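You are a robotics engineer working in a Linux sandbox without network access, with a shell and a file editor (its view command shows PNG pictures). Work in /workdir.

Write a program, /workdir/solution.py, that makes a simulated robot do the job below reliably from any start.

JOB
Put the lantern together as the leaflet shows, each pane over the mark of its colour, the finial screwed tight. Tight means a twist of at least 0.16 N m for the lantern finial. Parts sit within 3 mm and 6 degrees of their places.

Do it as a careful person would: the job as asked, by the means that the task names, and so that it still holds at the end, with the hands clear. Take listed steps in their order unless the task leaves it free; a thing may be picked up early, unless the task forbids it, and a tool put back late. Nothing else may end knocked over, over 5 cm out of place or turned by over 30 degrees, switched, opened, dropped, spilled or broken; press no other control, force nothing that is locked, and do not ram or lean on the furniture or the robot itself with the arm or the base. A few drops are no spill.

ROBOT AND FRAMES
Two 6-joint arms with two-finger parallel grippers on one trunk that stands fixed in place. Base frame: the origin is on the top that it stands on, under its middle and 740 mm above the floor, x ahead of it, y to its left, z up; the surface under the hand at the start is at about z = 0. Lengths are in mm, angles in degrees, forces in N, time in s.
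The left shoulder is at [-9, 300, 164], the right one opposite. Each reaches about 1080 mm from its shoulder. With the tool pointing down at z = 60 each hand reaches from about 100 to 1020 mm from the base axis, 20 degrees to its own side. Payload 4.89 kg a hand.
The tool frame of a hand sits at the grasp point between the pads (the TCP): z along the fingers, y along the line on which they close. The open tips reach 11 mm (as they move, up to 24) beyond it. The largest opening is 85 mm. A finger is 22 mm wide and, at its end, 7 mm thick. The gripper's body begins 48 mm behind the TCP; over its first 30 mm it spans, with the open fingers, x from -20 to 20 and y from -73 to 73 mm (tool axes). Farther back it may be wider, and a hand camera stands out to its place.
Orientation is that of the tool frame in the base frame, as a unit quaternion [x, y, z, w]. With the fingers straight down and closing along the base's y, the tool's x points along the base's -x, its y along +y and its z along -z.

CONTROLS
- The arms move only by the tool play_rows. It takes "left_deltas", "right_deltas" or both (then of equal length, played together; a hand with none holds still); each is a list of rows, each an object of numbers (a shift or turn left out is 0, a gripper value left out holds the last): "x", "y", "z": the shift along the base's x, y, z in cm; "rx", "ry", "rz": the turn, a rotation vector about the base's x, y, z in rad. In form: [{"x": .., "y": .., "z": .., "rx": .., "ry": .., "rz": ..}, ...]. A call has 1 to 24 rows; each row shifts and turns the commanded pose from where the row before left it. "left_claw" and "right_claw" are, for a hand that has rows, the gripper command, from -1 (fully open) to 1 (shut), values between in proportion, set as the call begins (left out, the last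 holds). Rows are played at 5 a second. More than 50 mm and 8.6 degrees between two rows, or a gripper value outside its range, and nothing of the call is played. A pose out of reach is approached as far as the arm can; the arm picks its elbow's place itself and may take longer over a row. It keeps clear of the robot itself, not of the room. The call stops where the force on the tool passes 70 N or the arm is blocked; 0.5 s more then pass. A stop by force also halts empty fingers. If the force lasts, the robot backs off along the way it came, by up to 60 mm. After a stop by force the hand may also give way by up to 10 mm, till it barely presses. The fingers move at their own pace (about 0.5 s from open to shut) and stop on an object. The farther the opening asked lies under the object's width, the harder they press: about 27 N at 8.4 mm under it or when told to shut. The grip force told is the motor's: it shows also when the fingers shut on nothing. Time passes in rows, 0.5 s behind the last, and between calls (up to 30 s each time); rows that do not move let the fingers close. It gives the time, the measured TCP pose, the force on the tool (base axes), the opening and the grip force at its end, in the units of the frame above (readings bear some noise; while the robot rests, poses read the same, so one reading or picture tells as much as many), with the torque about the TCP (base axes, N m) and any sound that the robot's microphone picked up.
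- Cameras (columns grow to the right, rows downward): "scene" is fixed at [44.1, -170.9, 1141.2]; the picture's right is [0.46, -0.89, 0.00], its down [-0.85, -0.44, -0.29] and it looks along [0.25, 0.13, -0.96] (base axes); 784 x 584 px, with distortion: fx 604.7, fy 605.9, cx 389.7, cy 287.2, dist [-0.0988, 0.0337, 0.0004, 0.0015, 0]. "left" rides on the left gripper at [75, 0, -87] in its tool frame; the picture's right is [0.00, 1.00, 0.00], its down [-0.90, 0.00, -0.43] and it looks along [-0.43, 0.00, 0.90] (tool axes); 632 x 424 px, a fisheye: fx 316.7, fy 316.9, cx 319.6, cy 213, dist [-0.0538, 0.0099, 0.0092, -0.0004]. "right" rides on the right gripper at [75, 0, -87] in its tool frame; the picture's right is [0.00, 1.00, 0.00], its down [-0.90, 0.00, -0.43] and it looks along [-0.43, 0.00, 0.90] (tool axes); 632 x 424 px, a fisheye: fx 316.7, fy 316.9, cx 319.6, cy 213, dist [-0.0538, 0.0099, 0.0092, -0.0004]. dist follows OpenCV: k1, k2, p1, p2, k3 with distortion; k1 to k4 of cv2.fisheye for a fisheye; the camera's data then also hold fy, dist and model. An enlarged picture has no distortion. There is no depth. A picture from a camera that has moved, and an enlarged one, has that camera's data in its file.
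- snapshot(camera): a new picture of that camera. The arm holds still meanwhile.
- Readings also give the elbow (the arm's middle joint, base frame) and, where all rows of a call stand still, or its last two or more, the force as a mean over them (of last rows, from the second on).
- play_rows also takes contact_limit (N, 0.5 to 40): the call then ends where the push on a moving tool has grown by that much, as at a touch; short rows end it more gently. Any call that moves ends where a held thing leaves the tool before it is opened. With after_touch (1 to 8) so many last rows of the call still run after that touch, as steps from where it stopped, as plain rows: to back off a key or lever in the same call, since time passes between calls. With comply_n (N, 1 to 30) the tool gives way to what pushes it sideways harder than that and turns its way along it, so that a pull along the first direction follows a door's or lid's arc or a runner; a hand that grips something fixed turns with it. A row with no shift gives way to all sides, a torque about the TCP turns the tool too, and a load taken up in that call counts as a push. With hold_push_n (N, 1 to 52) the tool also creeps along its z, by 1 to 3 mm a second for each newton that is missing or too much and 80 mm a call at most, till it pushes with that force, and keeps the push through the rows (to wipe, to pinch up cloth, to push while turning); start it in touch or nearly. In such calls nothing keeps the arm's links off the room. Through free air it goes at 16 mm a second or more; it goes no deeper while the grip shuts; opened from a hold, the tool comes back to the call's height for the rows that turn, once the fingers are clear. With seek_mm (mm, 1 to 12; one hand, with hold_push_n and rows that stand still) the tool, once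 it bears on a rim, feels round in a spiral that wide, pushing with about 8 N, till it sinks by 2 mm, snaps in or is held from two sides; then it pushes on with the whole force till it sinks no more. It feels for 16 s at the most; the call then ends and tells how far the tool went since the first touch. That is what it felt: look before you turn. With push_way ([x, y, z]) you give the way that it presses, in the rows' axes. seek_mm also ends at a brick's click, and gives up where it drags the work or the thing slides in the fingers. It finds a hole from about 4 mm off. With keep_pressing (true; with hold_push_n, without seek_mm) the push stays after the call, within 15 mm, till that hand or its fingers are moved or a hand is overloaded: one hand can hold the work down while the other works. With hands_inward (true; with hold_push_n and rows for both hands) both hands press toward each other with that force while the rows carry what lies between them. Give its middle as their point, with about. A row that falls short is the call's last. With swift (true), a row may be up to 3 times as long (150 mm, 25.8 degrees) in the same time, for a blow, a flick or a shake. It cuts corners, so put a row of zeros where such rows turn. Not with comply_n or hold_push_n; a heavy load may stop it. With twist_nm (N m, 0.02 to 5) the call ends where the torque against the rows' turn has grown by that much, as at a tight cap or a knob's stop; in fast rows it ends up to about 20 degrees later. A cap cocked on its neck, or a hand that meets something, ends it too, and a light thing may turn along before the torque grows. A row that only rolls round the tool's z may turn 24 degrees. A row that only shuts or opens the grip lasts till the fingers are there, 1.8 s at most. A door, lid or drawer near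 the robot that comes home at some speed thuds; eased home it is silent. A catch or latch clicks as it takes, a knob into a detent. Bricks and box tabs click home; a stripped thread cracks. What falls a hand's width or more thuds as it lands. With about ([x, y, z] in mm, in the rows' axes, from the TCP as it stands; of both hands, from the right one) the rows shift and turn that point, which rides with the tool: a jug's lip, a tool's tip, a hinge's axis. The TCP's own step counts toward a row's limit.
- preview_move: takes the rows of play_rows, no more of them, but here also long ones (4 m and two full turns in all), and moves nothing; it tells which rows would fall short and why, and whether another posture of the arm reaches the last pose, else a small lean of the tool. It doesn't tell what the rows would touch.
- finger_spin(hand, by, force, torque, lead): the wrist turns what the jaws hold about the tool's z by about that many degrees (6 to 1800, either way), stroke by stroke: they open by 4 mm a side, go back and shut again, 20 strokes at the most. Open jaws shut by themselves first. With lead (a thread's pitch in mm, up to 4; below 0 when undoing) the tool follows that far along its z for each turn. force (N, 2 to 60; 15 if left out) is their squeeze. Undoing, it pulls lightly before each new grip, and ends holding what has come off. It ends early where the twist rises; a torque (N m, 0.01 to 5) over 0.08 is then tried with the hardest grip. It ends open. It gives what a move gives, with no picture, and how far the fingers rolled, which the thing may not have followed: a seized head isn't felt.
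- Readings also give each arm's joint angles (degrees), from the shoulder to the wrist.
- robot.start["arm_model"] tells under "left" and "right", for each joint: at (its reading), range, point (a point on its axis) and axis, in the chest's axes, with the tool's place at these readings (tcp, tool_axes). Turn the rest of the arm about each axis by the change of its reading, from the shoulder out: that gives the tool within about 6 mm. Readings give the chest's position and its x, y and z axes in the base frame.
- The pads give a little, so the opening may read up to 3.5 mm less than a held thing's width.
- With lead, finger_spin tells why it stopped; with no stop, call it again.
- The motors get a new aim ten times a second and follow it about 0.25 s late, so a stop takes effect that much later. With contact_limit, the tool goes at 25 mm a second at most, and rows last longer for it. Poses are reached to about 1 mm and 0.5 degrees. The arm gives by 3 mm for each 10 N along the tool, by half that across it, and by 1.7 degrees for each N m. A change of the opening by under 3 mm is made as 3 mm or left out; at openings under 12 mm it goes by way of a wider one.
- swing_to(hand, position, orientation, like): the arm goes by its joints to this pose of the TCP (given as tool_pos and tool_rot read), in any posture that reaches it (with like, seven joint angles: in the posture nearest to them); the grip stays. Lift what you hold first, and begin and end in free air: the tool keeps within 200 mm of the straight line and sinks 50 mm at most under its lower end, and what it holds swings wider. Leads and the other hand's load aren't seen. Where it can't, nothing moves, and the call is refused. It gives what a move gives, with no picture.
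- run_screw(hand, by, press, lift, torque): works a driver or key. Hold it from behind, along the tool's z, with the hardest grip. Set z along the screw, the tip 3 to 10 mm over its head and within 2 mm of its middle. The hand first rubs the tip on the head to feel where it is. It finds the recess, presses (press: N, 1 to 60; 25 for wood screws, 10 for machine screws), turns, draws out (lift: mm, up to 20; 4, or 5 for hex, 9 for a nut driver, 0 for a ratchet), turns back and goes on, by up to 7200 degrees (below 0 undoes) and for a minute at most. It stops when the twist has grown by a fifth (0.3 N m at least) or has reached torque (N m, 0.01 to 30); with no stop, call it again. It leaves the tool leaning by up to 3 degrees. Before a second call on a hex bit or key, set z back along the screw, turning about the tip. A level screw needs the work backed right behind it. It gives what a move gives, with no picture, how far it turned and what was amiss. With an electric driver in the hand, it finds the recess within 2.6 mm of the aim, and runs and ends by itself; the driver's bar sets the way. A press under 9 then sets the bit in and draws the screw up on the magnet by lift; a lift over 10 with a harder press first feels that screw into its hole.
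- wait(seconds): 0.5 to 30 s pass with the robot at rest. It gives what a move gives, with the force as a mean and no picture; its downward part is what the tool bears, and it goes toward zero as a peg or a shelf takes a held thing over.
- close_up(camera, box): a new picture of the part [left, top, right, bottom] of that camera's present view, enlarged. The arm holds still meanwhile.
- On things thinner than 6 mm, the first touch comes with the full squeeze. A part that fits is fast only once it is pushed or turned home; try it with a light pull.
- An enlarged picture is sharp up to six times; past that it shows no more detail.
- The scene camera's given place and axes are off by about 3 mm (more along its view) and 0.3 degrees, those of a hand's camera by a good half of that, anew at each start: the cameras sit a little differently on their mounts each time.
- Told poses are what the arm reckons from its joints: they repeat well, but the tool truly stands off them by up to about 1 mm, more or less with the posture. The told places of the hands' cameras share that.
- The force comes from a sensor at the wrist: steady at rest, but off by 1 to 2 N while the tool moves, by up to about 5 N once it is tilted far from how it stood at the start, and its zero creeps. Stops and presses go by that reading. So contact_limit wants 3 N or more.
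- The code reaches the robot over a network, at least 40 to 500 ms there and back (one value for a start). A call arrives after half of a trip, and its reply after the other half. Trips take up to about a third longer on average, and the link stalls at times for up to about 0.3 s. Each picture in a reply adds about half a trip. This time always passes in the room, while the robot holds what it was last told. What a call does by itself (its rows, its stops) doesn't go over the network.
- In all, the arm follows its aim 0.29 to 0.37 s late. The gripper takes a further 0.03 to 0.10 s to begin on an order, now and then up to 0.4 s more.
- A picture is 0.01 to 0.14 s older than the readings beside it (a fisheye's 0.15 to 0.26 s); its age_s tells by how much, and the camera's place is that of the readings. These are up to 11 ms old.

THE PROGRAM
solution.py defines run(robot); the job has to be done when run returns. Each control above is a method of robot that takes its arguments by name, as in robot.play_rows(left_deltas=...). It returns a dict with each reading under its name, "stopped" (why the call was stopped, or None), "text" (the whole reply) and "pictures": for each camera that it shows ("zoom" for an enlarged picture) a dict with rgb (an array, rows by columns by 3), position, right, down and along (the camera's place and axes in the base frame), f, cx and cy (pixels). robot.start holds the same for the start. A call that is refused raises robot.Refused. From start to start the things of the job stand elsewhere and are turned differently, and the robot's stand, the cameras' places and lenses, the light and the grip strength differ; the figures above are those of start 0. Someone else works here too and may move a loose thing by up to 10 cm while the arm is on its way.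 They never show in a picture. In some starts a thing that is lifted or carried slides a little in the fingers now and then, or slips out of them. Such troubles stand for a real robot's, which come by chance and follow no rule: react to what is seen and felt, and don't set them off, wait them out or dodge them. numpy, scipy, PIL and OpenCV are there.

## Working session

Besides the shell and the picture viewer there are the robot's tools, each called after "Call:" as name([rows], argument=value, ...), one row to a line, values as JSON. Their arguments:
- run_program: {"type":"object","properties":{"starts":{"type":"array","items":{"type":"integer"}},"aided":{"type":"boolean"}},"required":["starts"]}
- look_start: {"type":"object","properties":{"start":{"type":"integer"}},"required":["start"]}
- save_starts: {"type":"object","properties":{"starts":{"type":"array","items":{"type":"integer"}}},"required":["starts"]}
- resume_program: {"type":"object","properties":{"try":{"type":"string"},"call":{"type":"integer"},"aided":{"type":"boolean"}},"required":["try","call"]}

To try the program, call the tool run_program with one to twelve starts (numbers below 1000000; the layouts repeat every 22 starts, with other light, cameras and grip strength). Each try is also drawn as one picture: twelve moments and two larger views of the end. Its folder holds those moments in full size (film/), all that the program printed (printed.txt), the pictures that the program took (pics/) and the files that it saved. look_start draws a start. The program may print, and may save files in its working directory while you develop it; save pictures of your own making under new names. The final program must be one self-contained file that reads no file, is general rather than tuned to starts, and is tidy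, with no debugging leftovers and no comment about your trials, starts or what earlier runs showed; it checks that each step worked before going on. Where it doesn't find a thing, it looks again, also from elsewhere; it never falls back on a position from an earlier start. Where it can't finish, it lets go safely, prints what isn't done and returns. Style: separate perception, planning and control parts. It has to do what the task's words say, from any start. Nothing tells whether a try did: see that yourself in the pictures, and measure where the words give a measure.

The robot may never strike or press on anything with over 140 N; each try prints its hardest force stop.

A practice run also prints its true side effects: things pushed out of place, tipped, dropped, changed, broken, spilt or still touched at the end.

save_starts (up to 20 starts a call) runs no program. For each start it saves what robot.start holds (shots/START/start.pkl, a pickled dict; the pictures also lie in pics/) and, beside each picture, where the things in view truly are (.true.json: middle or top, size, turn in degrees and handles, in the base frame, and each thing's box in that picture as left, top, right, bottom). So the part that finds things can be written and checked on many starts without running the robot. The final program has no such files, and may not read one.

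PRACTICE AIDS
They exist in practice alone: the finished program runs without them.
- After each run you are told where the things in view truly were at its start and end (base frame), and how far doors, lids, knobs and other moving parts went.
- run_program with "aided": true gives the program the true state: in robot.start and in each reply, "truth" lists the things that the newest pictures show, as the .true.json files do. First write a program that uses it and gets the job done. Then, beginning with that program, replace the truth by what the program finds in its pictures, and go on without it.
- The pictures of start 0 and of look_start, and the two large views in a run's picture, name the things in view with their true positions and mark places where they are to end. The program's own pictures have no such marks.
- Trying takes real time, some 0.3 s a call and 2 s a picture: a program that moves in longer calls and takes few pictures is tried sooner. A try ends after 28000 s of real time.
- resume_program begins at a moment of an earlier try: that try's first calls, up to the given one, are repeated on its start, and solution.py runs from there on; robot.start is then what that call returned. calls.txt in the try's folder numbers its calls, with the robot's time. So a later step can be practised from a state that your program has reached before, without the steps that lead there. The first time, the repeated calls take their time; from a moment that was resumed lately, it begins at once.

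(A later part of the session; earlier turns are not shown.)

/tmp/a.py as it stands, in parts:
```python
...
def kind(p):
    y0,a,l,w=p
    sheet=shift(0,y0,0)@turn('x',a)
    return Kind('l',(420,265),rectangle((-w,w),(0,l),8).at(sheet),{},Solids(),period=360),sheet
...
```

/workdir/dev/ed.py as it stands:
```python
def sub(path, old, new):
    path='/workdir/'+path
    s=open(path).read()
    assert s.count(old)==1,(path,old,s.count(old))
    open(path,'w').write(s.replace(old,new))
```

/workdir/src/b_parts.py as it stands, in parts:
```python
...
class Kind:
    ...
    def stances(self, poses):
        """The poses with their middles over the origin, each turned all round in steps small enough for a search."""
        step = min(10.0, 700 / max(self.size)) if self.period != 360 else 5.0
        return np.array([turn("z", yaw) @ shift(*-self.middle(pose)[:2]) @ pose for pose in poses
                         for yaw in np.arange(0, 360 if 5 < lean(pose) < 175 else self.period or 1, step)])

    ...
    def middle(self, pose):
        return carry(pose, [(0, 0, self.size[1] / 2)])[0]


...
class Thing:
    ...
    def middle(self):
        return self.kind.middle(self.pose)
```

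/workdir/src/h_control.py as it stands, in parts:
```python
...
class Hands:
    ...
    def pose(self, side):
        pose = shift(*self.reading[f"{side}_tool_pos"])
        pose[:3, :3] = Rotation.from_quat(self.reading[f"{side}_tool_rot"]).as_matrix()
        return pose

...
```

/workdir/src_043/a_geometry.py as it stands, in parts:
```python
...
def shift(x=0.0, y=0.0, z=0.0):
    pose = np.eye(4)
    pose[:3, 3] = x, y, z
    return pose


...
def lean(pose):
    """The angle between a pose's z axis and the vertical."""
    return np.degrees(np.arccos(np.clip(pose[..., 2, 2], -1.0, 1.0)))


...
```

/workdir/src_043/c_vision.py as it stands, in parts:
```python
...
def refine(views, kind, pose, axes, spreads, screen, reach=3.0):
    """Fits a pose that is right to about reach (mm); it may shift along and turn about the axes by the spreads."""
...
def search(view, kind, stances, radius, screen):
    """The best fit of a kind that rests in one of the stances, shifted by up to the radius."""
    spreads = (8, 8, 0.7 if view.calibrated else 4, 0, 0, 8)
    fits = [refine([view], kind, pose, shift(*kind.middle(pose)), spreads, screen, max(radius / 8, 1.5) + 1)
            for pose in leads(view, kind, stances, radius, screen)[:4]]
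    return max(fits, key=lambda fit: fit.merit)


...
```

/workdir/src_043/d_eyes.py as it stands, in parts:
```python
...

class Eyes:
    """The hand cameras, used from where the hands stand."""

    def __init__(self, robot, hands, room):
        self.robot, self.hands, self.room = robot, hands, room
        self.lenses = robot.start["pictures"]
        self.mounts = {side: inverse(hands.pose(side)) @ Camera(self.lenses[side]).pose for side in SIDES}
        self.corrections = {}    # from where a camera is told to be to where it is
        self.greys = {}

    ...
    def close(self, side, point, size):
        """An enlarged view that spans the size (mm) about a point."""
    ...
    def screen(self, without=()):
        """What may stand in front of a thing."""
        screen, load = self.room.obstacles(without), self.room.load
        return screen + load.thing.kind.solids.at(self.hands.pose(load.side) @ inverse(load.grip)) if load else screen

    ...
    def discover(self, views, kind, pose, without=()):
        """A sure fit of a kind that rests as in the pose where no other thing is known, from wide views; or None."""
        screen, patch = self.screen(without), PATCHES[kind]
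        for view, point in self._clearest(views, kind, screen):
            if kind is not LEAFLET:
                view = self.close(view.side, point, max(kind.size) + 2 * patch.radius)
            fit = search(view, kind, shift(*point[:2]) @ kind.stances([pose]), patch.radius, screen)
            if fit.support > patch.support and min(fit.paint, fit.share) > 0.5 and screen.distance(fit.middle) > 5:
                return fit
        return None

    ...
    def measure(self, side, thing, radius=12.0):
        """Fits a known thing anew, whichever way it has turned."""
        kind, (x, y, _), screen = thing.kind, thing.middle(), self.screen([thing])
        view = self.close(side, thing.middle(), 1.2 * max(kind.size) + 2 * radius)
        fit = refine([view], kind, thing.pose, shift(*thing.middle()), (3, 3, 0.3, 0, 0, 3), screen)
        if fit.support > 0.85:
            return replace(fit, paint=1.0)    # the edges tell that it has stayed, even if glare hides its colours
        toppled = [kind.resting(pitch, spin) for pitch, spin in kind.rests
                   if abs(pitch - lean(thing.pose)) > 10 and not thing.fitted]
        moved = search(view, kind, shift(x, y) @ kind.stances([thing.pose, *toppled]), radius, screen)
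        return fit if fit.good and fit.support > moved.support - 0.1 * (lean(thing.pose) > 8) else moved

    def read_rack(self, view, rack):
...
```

```bash
cd /workdir && cat src/c_vision.py
```

```text
# ============================================================================ perception: pictures

def band(values, low, high, soft):
    return np.clip(np.minimum(values - low, high - values) / soft + 0.5, 0.0, 1.0)


class Camera:
    """Where a picture was taken from, and its lens."""

    def __init__(self, picture):
        self.pose = shift(*picture["position"])
        axes = np.array([picture[name] for name in ("right", "down", "along")]).T
        self.pose[:3, :3] = Rotation.from_matrix(axes).as_matrix()
        self.focal = np.array([picture["f"], picture.get("fy", picture["f"])])
        self.centre = np.array([picture["cx"], picture["cy"]])
        self.fisheye = picture["dist"] if picture.get("model") == "fisheye" else None
        self.size = np.array(picture["rgb"].shape[1::-1])

    @property
    def eye(self):
        return self.pose[:3, 3]

    def project(self, points):
        local = (points - self.eye) @ self.pose[:3, :3]
        if self.fisheye is None:
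            return local[..., :2] / np.maximum(local[..., 2:], 1e-3) * self.focal + self.centre
        off = np.hypot(local[..., :1], local[..., 1:2]) + 1e-9
        angle = np.minimum(np.arctan2(off, local[..., 2:]), 1.5)
        stretch = np.polyval([*self.fisheye[::-1], 1.0], angle ** 2)
        return local[..., :2] / off * angle * stretch * self.focal + self.centre

    def shows(self, pixels):
        framed = ((pixels > 2) & (pixels < self.size - 3)).all(-1)
        return framed if self.fisheye is None else framed & (np.linalg.norm(pixels - self.centre, axis=-1) < 312)

    def scale(self, point):
        """Pixels to the mm at a point."""
        way = point - self.eye
        return self.focal[0] / max(way @ self.pose[:3, 2] if self.fisheye is None else np.linalg.norm(way), 20.0)


class View(Camera):
    """A picture with its colours and edges, and what stands in the way in it."""

    HUES = {"red": (-25, 19, 0.45), "yellow": (38, 60, 0.56), "green": (65, 180, 0.25), "blue": (-155, -90, 0.2),
            "brass": (31, 52, 0.55), "copper": (10, 28, 0.45), "wood": (22, 44, 0.28)}

    def __init__(self, side, picture, correction, grey, balls):
        super().__init__(picture)
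        self.side, self.calibrated = side, correction is not None
        self.pose = self.pose @ correction if self.calibrated else self.pose
        self.balls = balls[np.linalg.norm(balls[:, :3] - self.eye, axis=1) > balls[:, 3] + 5]
        balanced = picture["rgb"].astype(np.float32) * (0.4 / grey).astype(np.float32)
        self.hsv = cv2.cvtColor(cv2.GaussianBlur(balanced, (0, 0), 0.8), cv2.COLOR_RGB2HSV)
        self.lab = cv2.cvtColor(np.clip(balanced, 0, 1), cv2.COLOR_RGB2Lab) * np.float32([1.0, 1.5, 1.5])
        self.slopes, self.noise = self._slopes(cv2.GaussianBlur(self.lab, (0, 0), 1.2))
        self.colours = {}

    @staticmethod
    def _slopes(picture):
        slopes = [cv2.Sobel(picture, cv2.CV_32F, dx, 1 - dx, scale=0.125) for dx in (1, 0)]
        return slopes, max(2.5 * np.percentile(np.sqrt((slopes[0] ** 2 + slopes[1] ** 2).sum(-1)), 25), 0.3)

    def colour(self, name):
        """For each pixel, how well it has that colour, from 0 to 1."""
        if name not in self.colours:
            self.colours[name] = self._colour(name)
        return self.colours[name]

    def _colour(self, name):
        hue, saturation, value = np.moveaxis(self.hsv, -1, 0)
        if name == "paper":
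            return band(value, 0.58, 9, 0.1) * band(saturation, -1, 0.095, 0.04)
        if name == "wax":
            return band(value, 0.3, 9, 0.2) * band(saturation, -1, 0.36, 0.1)
        if name == "grey":
            return band(saturation * value, -1, 0.13, 0.08)
        if name in ("lighter", "darker"):
            contrast = self.lab[..., 0] - cv2.medianBlur(self.lab[..., 0].astype(np.uint8), 41)
            return np.clip((contrast if name == "lighter" else -contrast) / 12 - 0.15, 0, 1)
        if name == "pale":
            return self.colour("lighter") * self.colour("wax") * band(value, 0.5, 9, 0.1)
        if name == "glint":
            return (self.colour("lighter") + self.colour("darker")) * self.colour("grey")
        if name == "table":
            return band(saturation, -1, 0.11, 0.05) * band(value, 0.2, 0.66, 0.08) * (1 - self.colour("glint"))
        if name == "marks":
            return np.minimum(3 * sum(self.colour(mark) for mark in ("red", "green", "blue")), 1) + self.colour("brass")
        low, high, least = self.HUES[name]
        middle, half = (low + high) / 2, (high - low) / 2
        return band(wrap(hue - middle), -half, half, 6) * band(saturation, least, 2, 0.12)

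    def grain(self, coarseness):
        """The directions of the edges, as doubled angles, in a picture that many times smaller."""
        small = cv2.resize(self.lab, None, fx=1 / coarseness, fy=1 / coarseness, interpolation=cv2.INTER_AREA)
        (across, down), noise = self._slopes(cv2.GaussianBlur(small, (0, 0), 0.7))
        power = (across ** 2 + down ** 2).sum(-1) + max(2 * noise, 1.5) ** 2
        return np.stack([(across ** 2 - down ** 2).sum(-1), 2 * (across * down).sum(-1)], -1) / power[..., None]

    def at(self, picture, pixels, coarseness=1.0):
        """A picture's values at the nearest pixels; zero outside it."""
        index = np.clip((pixels + 0.5) / coarseness, 0, np.array(picture.shape[1::-1]) - 1).astype(int)
        values = picture[index[..., 1], index[..., 0]]
        values[~self.shows(pixels)] = 0
        return values

    def open_to(self, points, solids):
        """Which points are in the picture with nothing in front of them."""
        way = points - self.eye
        centres = self.balls[:, :3] - self.eye
        lengths = (way ** 2).sum(-1, keepdims=True)
        along = way @ centres.T
        share = np.clip(along / lengths, 0, 1)
        behind_ball = (centres ** 2).sum(-1) - 2 * share * along + share ** 2 * lengths < self.balls[:, 3] ** 2
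        return self.shows(self.project(points)) & ~behind_ball.any(1) & ~solids.hide(points - 1.5 * unit(way), self.eye)

    def edge_offsets(self, pixels, normals, reach):
        """How far along each normal the nearest clear edge lies, in pixels; NaN where there is none."""
        steps = np.linspace(-reach, reach, int(2 * reach) | 1)
        places = (pixels[:, None] + steps[:, None] * normals[:, None]).astype(np.float32)
        across, down = (cv2.remap(slope, places, None, cv2.INTER_LINEAR) for slope in self.slopes)
        x, y = normals.T[:, :, None, None]
        strength = np.linalg.norm(across * x + down * y, axis=-1)
        middle, before, after = strength[:, 1:-1], strength[:, :-2], strength[:, 2:]
        peaks = (middle > before) & (middle >= after) & (middle > self.noise)
        peaks &= middle > 1.5 * np.linalg.norm(down * x - across * y, axis=-1)[:, 1:-1]
        merit = peaks * middle / (middle + 4 * self.noise) * np.exp(-(steps[1:-1] / reach) ** 2)
        best = np.arange(len(pixels)), merit.argmax(1)
        between = (after - before)[best] / np.maximum(2 * (2 * middle - before - after)[best], 1e-6)
        return np.where(peaks[best], steps[1:-1][best[1]] + between * (steps[1] - steps[0]), np.nan)


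# ============================================================================ perception: fitting the parts' shapes

class Trace:
    """The edges of a kind that show in a view at a pose, as points evenly spread over the picture."""

    def __init__(self, view, kind, pose, screen, count):
        edges = kind.edges.at(pose).facing(view.eye)
        ways = view.project(edges.points + edges.vectors / 2) - view.project(edges.points - edges.vectors / 2)
        lengths = np.linalg.norm(ways, axis=1)
        chosen = np.searchsorted(lengths.cumsum(), (np.arange(count) + 0.5) / count * lengths.sum())
        chosen = chosen[chosen < len(lengths)]
        chosen = chosen[view.open_to(edges.points[chosen], screen + kind.core.at(pose))]
        self.view, self.share = view, len(chosen) / count
        self.length = self.share * lengths.sum() / view.scale(pose[:3, 3])
        self.points = carry(inverse(pose), edges.points[chosen])
        self.pixels = view.project(edges.points[chosen])
        self.normals = unit(ways[chosen]) @ np.array([[0.0, 1.0], [-1.0, 0.0]])

    def snap(self, reach):
        """Moves the points onto the picture's edges within reach (pixels), and drops those that find none."""
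        offsets = self.view.edge_offsets(self.pixels, self.normals, reach) if len(self.points) else np.zeros(0)
        found = np.isfinite(offsets)
        self.weights = self._weights()[found]
        self.pixels = (self.pixels + offsets[:, None] * self.normals)[found]
        self.points, self.normals = self.points[found], self.normals[found]
        return self

    def _weights(self):
        """Shares of the points that give the same weight to each of eight sectors round their middle."""
        if len(self.pixels) < 8:
            return np.zeros(len(self.pixels))
        across, along = np.linalg.svd(self.pixels - self.pixels.mean(0), full_matrices=False)[0].T
        sectors = np.round(np.arctan2(across, along) / np.pi * 4).astype(int) % 8
        weights = 1 / (np.bincount(sectors) + 3)[sectors]
        return weights / weights.sum()

    def misses(self, pose):
        return ((self.view.project(carry(pose, self.points)) - self.pixels) * self.normals).sum(-1)


def settle(misses, start, spreads, tolerance):
    """The numbers, each within about its spread of zero, that make most of the misses small."""
    free = np.flatnonzero(spreads)
    numbers = np.array(start, float)
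    for _ in range(4):
        now = misses(numbers)
        slopes = np.stack([(misses(numbers + 0.01 * np.eye(len(numbers))[k]) - now) / 0.01 for k in free], -1)
        weights = 0.15 / (1 + (now / tolerance) ** 2) ** 2 / tolerance ** 2
        prior = np.asarray(spreads, float)[free] ** -2
        numbers[free] -= np.linalg.solve(slopes.T * weights @ slopes + np.diag(prior),
                                         slopes.T @ (weights * now) + prior * numbers[free])
    return numbers


@dataclass
class Fit:
    view: View
    kind: Kind
    pose: np.ndarray
    support: float    # the share of the edges in sight that the picture bears out
    paint: float    # how well the colours agree
    share: float    # the share of the edges that is in sight
    merit: float

    @property
    def middle(self):
        return self.kind.middle(self.pose)

    @property
    def good(self):
        return self.support > 0.5 and self.paint > 0.4 and self.share > 0.25


def painted(view, kind, poses, screen):
    """How well the colours agree, for poses that lie close together."""
    agreement = []
    for colour, points in kind.paint.items():
        placed = carry(poses, points)
        middle = placed[len(poses) // 2]
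        showing = view.open_to(middle, screen) & (middle[:, 2] > middle[:, 2].max() - kind.tint)
        agreement.append(view.at(view.colour(colour), view.project(placed[:, showing])))
    agreement = np.hstack(agreement)
    return agreement.sum(1) / max(agreement.shape[1], 3)


def refine(views, kind, pose, axes, spreads, screen, reach=3.0):
    """Fits a pose that is right to about reach (mm); it may shift along and turn about the axes by the spreads."""
    def moved(numbers):
        return axes @ twist(numbers) @ local

    def misses(numbers):
        pose = moved(numbers)
        return np.concatenate([trace.misses(pose) for trace in traces])

    local, numbers = inverse(axes) @ pose, np.zeros(6)
    scale = views[0].scale(pose[:3, 3])
    close = max(1.2, kind.blur * scale)
    for pixels in np.geomspace(max(reach * scale, 3 * close), 2.5 * close, 4):
        traces = [Trace(view, kind, moved(numbers), screen, 320).snap(pixels) for view in views]
        numbers = settle(misses, numbers, spreads, pixels / 2.5)
    pose = moved(numbers)
    screen = screen + kind.core.at(pose) if kind is FRAME else screen
    marks = [(trace.weights[np.abs(trace.misses(pose)) < close].sum(), painted(trace.view, kind, pose[None], screen)[0],
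              trace.share, trace.length) for trace in traces]
    support, paint, share, length = np.average(marks, axis=0, weights=[trace.share + 1e-6 for trace in traces])
    return Fit(views[0], kind, pose, support, paint, share, (support - 0.4) * length * (0.2 + paint))


def leads(view, kind, stances, radius, screen):
    """Each stance, shifted by up to the radius to where it matches the view best; the most promising first."""
    step = max(radius / 12, 1.0)
    grid = np.arange(-12, 13) * step
    shifts = shifts_by(spread(grid, grid, [0]))
    coarseness = max(1.0, step * view.scale(stances[0][:3, 3]) / 1.3)
    grain = view.grain(coarseness)
    best = []
    for stance in stances:
        trace = Trace(view, kind, stance, screen, 90)
        across, down = trace.normals.T
        poses = shifts @ stance
        found = view.at(grain, view.project(carry(poses, trace.points)), coarseness)
        matches = found[..., 0] * (across ** 2 - down ** 2) + found[..., 1] * 2 * across * down
        scores = (matches.sum(1) / max(len(down), 40) + 0.1) * (painted(view, kind, poses, screen) + 0.2)
        best.append((scores.max(), poses[scores.argmax()]))
    return [pose for _, pose in sorted(best, key=lambda lead: -lead[0])]


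def search(view, kind, stances, radius, screen):
    """The best fit of a kind that rests in one of the stances, shifted by up to the radius."""
    spreads = (8, 8, 0.7 if view.calibrated else 4, 0, 0, 8)
    fits = [refine([view], kind, pose, shift(*kind.middle(pose)), spreads, screen, max(radius / 8, 1.5) + 1)
            for pose in leads(view, kind, stances, radius, screen)[:4]]
    return max(fits, key=lambda fit: fit.merit)


def search_fallen(views, kind, point, radius, screen):
    """The best fit of a part that the first view shows near a point, resting in any way on the table or on a rack."""
    def best(used, poses):
        fits = [refine(used, kind, pose, shift(*kind.middle(pose)), (8, 8, 2, 8, 8, 8), screen, 4) for pose in poses]
        return sorted(fits, key=lambda fit: -fit.merit)[:12]

    sight = (point - views[0].eye) / (point - views[0].eye)[2]
    guesses = []
    for floor, tumble in itertools.product({0.0, min(screen.top(point, radius), RACK.size[1])}, kind.tumbles):
        resting = shift(z=floor) @ kind.resting(*tumble)
        x, y, _ = point + (kind.middle(resting) - point)[2] * sight
        poses = np.array(leads(views[0], kind, shift(x, y) @ kind.stances([resting]), radius, screen))
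        guesses += [pose for k, pose in enumerate(poses) if (angle_between(poses[:k], pose) > 25).all()][:4]
    fits = best(views[:1], guesses)
    for _ in range(2):
        fits = best(views, [fit.pose for fit in fits])
    return fits[0]


def read_slot(view, slot, screen):
    """The pane that best fits a slot of a rack, in which it may lean and stand off the middle."""
    any_pane, pivot, spreads = PANES["red"], slot @ shift(z=SLOT_DEPTH / 2), (5, 0.7, 0.5, 4, 0.5, 1)
    fits = [refine([view], any_pane, pivot @ turn("x", tilt) @ shift(along, 0, -SLOT_DEPTH / 2), pivot, spreads, screen)
            for along in (0, -8, 8) for tilt in (0, -3.5, 3.5, -7, 7)]
    fit = max(fits, key=lambda fit: fit.support)
    paints = {kind: painted(view, kind, fit.pose[None], screen)[0] for kind in PANES.values()}
    kind = max(paints, key=paints.get)
    return replace(fit, kind=kind, paint=paints[kind])


def calibration(fits, screen):
    """How a camera sits off its told place, from fits of one thing seen from several sides; and that thing's pose."""
    def arrange(numbers):
        for fit, pose in zip(fits, told):
            fit.view.pose = pose @ twist(numbers[:6])
        return first @ twist([*numbers[6:9], 0, 0, numbers[9]])

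    def misses(numbers):
        pose = arrange(numbers)
        return np.concatenate([trace.misses(pose) / trace.view.scale(pose[:3, 3]) for trace in traces])

    told, first, numbers = [fit.view.pose for fit in fits], fits[0].pose.copy(), np.zeros(10)
    first[:3, 3] = np.mean([fit.pose[:3, 3] for fit in fits], axis=0)
    if fits[0].kind is FRAME:
        first[2, 3] = 0.0
    for reach in (4, 2.5, 1.5, 0.8, 0.6):
        pose = arrange(numbers)
        traces = [Trace(fit.view, fit.kind, pose, screen, 400).snap(max(3, reach * fit.view.scale(pose[:3, 3])))
                  for fit in fits]
        numbers = settle(misses, numbers, (2, 2, 2, 0.2, 0.2, 0.2, 5, 5, 0.5, 2), reach / 3)
    return twist(numbers[:6]), arrange(numbers)


# The colour and the size of the patch by which a kind is noticed, how far off its middle that may lie,
# and the support that tells it from anything else.
Patch = collections.namedtuple("Patch", "colour size radius support")
PATCHES = {FRAME: Patch("marks", 110, 36, 0.65), ROOF: Patch("brass", 110, 30, 0.55),
           RACK: Patch("wood", 80, 72, 0.55), LEAFLET: Patch("paper", 300, 150, 0.65),
           CUP: Patch("glint", 28, 20, 0.6), CANDLE: Patch("pale", 22, 36, 0.68),
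           DOME: Patch("copper", 36, 20, 0.42), FINIAL: Patch("brass", 20, 18, 0.48),
           **{pane: Patch(colour, 30, 36, 0.6) for colour, pane in PANES.items()}}
CELL = 4.0
CELLS = np.stack(np.meshgrid(np.arange(-150, 780, CELL), np.arange(-850, 850, CELL), 0.0), -1)[:, :, 0]


def table_cells(view):
    """Which cells lie within the outline of the table, as far as a wide view shows it."""
    bare = ndimage.binary_opening(view.at(view.colour("table"), view.project(CELLS)) > 0.5, iterations=8)
    within = np.zeros(bare.shape, np.uint8)
    if bare.any():
        cv2.fillConvexPoly(within, cv2.convexHull(cv2.findNonZero(bare.astype(np.uint8))), 1)
    return ndimage.binary_erosion(within, iterations=8)


def hints(view, kind, screen, fallen):
    """Where a wide view has a patch of the kind's colour and size on the bare table: (clearness, point) pairs."""
    colour, size, *_ = PATCHES[kind]
    cells = CELLS + (RACK.size[1] + 6 if fallen else np.vstack(list(kind.paint.values()))[:, 2].mean()) * UP
    pixels, width = view.project(cells), size / CELL
    clearness = ndimage.gaussian_filter(view.at(view.colour(colour), pixels), width / 3, mode="constant")
    if kind is not LEAFLET:
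        clutter = 1 - view.at(view.colour("table"), pixels)
        around = 2 * ndimage.gaussian_filter(clutter, 1.2 * width) - ndimage.gaussian_filter(clutter, 0.85 * width)
        clearness *= 1.1 - np.clip(around, 0, 1)
    peaks = (clearness == ndimage.maximum_filter(clearness, int(width))) & (clearness > 0.08)
    peaks &= fallen or kind is LEAFLET or table_cells(view)
    seen = view.open_to(cells[peaks], screen) & (screen.distance(cells[peaks]) > 4)
    return list(zip(clearness[peaks][seen], cells[peaks][seen]))


def table_grey(picture):
    """The colour that the table has in a wide picture."""
    camera = Camera(picture)
    pixels = camera.project(spread(np.arange(100, 500, 10), np.arange(-450, 450, 10), [0]))
    columns, rows = pixels[camera.shows(pixels)].astype(int).T
    colours = picture["rgb"][rows, columns].astype(float)
    saturation = np.ptp(colours, axis=1) / (colours.max(1) + 1)
    return np.median(colours[saturation <= np.percentile(saturation, 60)], axis=0)
```

```bash
cd /workdir && python3 - <<'EOF'
exec(open('/workdir/dev/ed.py').read())
sub('src/d_eyes.py', '''class Eyes:
''', '''def grounded(pose):
    """An upright pose that is off the table by no more than a camera's error, put right on it."""
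    return shift(z=-pose[2, 3]) @ pose if lean(pose) < 3 and abs(pose[2, 3]) < 9 else pose


class Eyes:
''')
sub('src/d_eyes.py', '''kind.stances([pose]), patch.radius''', '''kind.stances([grounded(pose)]), patch.radius''')
sub('src/d_eyes.py', '''        kind, (x, y, _), screen = thing.kind, thing.middle(), self.screen([thing])
        view = self.close(side, thing.middle(), 1.2 * max(kind.size) + 2 * radius)
        fit = refine([view], kind, thing.pose, shift(*thing.middle()), (3, 3, 0.3, 0, 0, 3), screen)
''', '''        kind, pose, middle, screen = thing.kind, grounded(thing.pose), thing.middle(), self.screen([thing])
        view = self.close(side, middle, 1.2 * max(kind.size) + 2 * radius)
        fit = refine([view], kind, pose, shift(*middle), (3, 3, 0.3, 0, 0, 3), screen)
''')
sub('src/d_eyes.py', '''                   if abs(pitch - lean(thing.pose)) > 10 and not thing.fitted]
        moved = search(view, kind, shift(x, y) @ kind.stances([thing.pose, *toppled]), radius, screen)
        return fit if fit.good and fit.support > moved.support - 0.1 * (lean(thing.pose) > 8) else moved
''', '''                   if abs(pitch - lean(pose)) > 10 and not thing.fitted]
        moved = search(view, kind, shift(*middle[:2]) @ kind.stances([pose, *toppled]), radius, screen)
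        return fit if fit.good and fit.support > moved.support - 0.1 * (lean(pose) > 8) else moved
''')
EOF
./build.sh dev/log.py && awk 'length>120' src/*.py; cat dev/rev.py
```

```text
"""Compact review of run logs: python3 dev/rev.py runs/023* ..."""
import sys,re,ast,os
import numpy as np
for d in sys.argv[1:]:
    L=open(os.path.join(d,'log.txt')).read().splitlines()
    print('=====',d,L[-1][:80])
    surveyed=False; seq=[]; nb=0
    for k,l in enumerate(L):
        n=l.split(']')[0]+']'
        m=re.search(r'err(\[[^\]]*\])',l); e=np.array(ast.literal_eval(m.group(1))) if m else None
        if 'SURVEY' in l:
            surveyed=True; print(n,'survey done; bad searches',nb); continue
        if 'CLEAR' in l and 'none' not in l: seq.append(n+'clear'); continue
        if 'PICK' in l and 'none' not in l:
            m=re.search(r'PICK (.*?) (left|right) .*tilt(\d+)',l); seq.append(f"{n}{m.group(1).replace(' pane','')}:{m.group(2)[0]}{m.group(3) if m.group(3)!='0' else ''}"); continue
        if 'PUT final=False' in l: seq[-1]+='~'; continue
        show=False
        if '!' in l or 'NO WAY' in l or 'none' in l: show=True
        if 'STOP' in l and 'torque asked' not in l: show=True
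        if ' sink h' in l and float(re.search(r'h(-?[\d.]+)',l.split('sink')[1]).group(1))>2: show=True
        if 'search' in l and not surveyed or 'measure' in l or 'search' in l and 'GOOD' in l and 'measure' not in L[min(k+1,len(L)-1)]:
            if 'bad' in l:
                nb+=1; show=surveyed and ' v0.0' not in l
            elif surveyed and e is not None and 2.2<np.abs(e[:2]).max(): show=True
            elif 'frame' in l and float(re.search(r' p([\d.]+)',l).group(1))<0.6: show=True
        if 'in_hand' in l:
            dd=np.array(ast.literal_eval(re.search(r' d(\[[^\]]*\])',l).group(1)))
            show='bad' in l or (e is not None and (np.abs(e[:2]).max()>1.7 or abs(e[2])>2.5)) or np.abs(dd).max()>2.5
        if 'confirm' in l:
            dd=np.array(ast.literal_eval(re.search(r' d(\[[^\]]*\])',l).group(1)))
            show='bad' in l or np.abs(dd).max()>2
        if show: print(l[:170])
    print(' '.join(seq))
```

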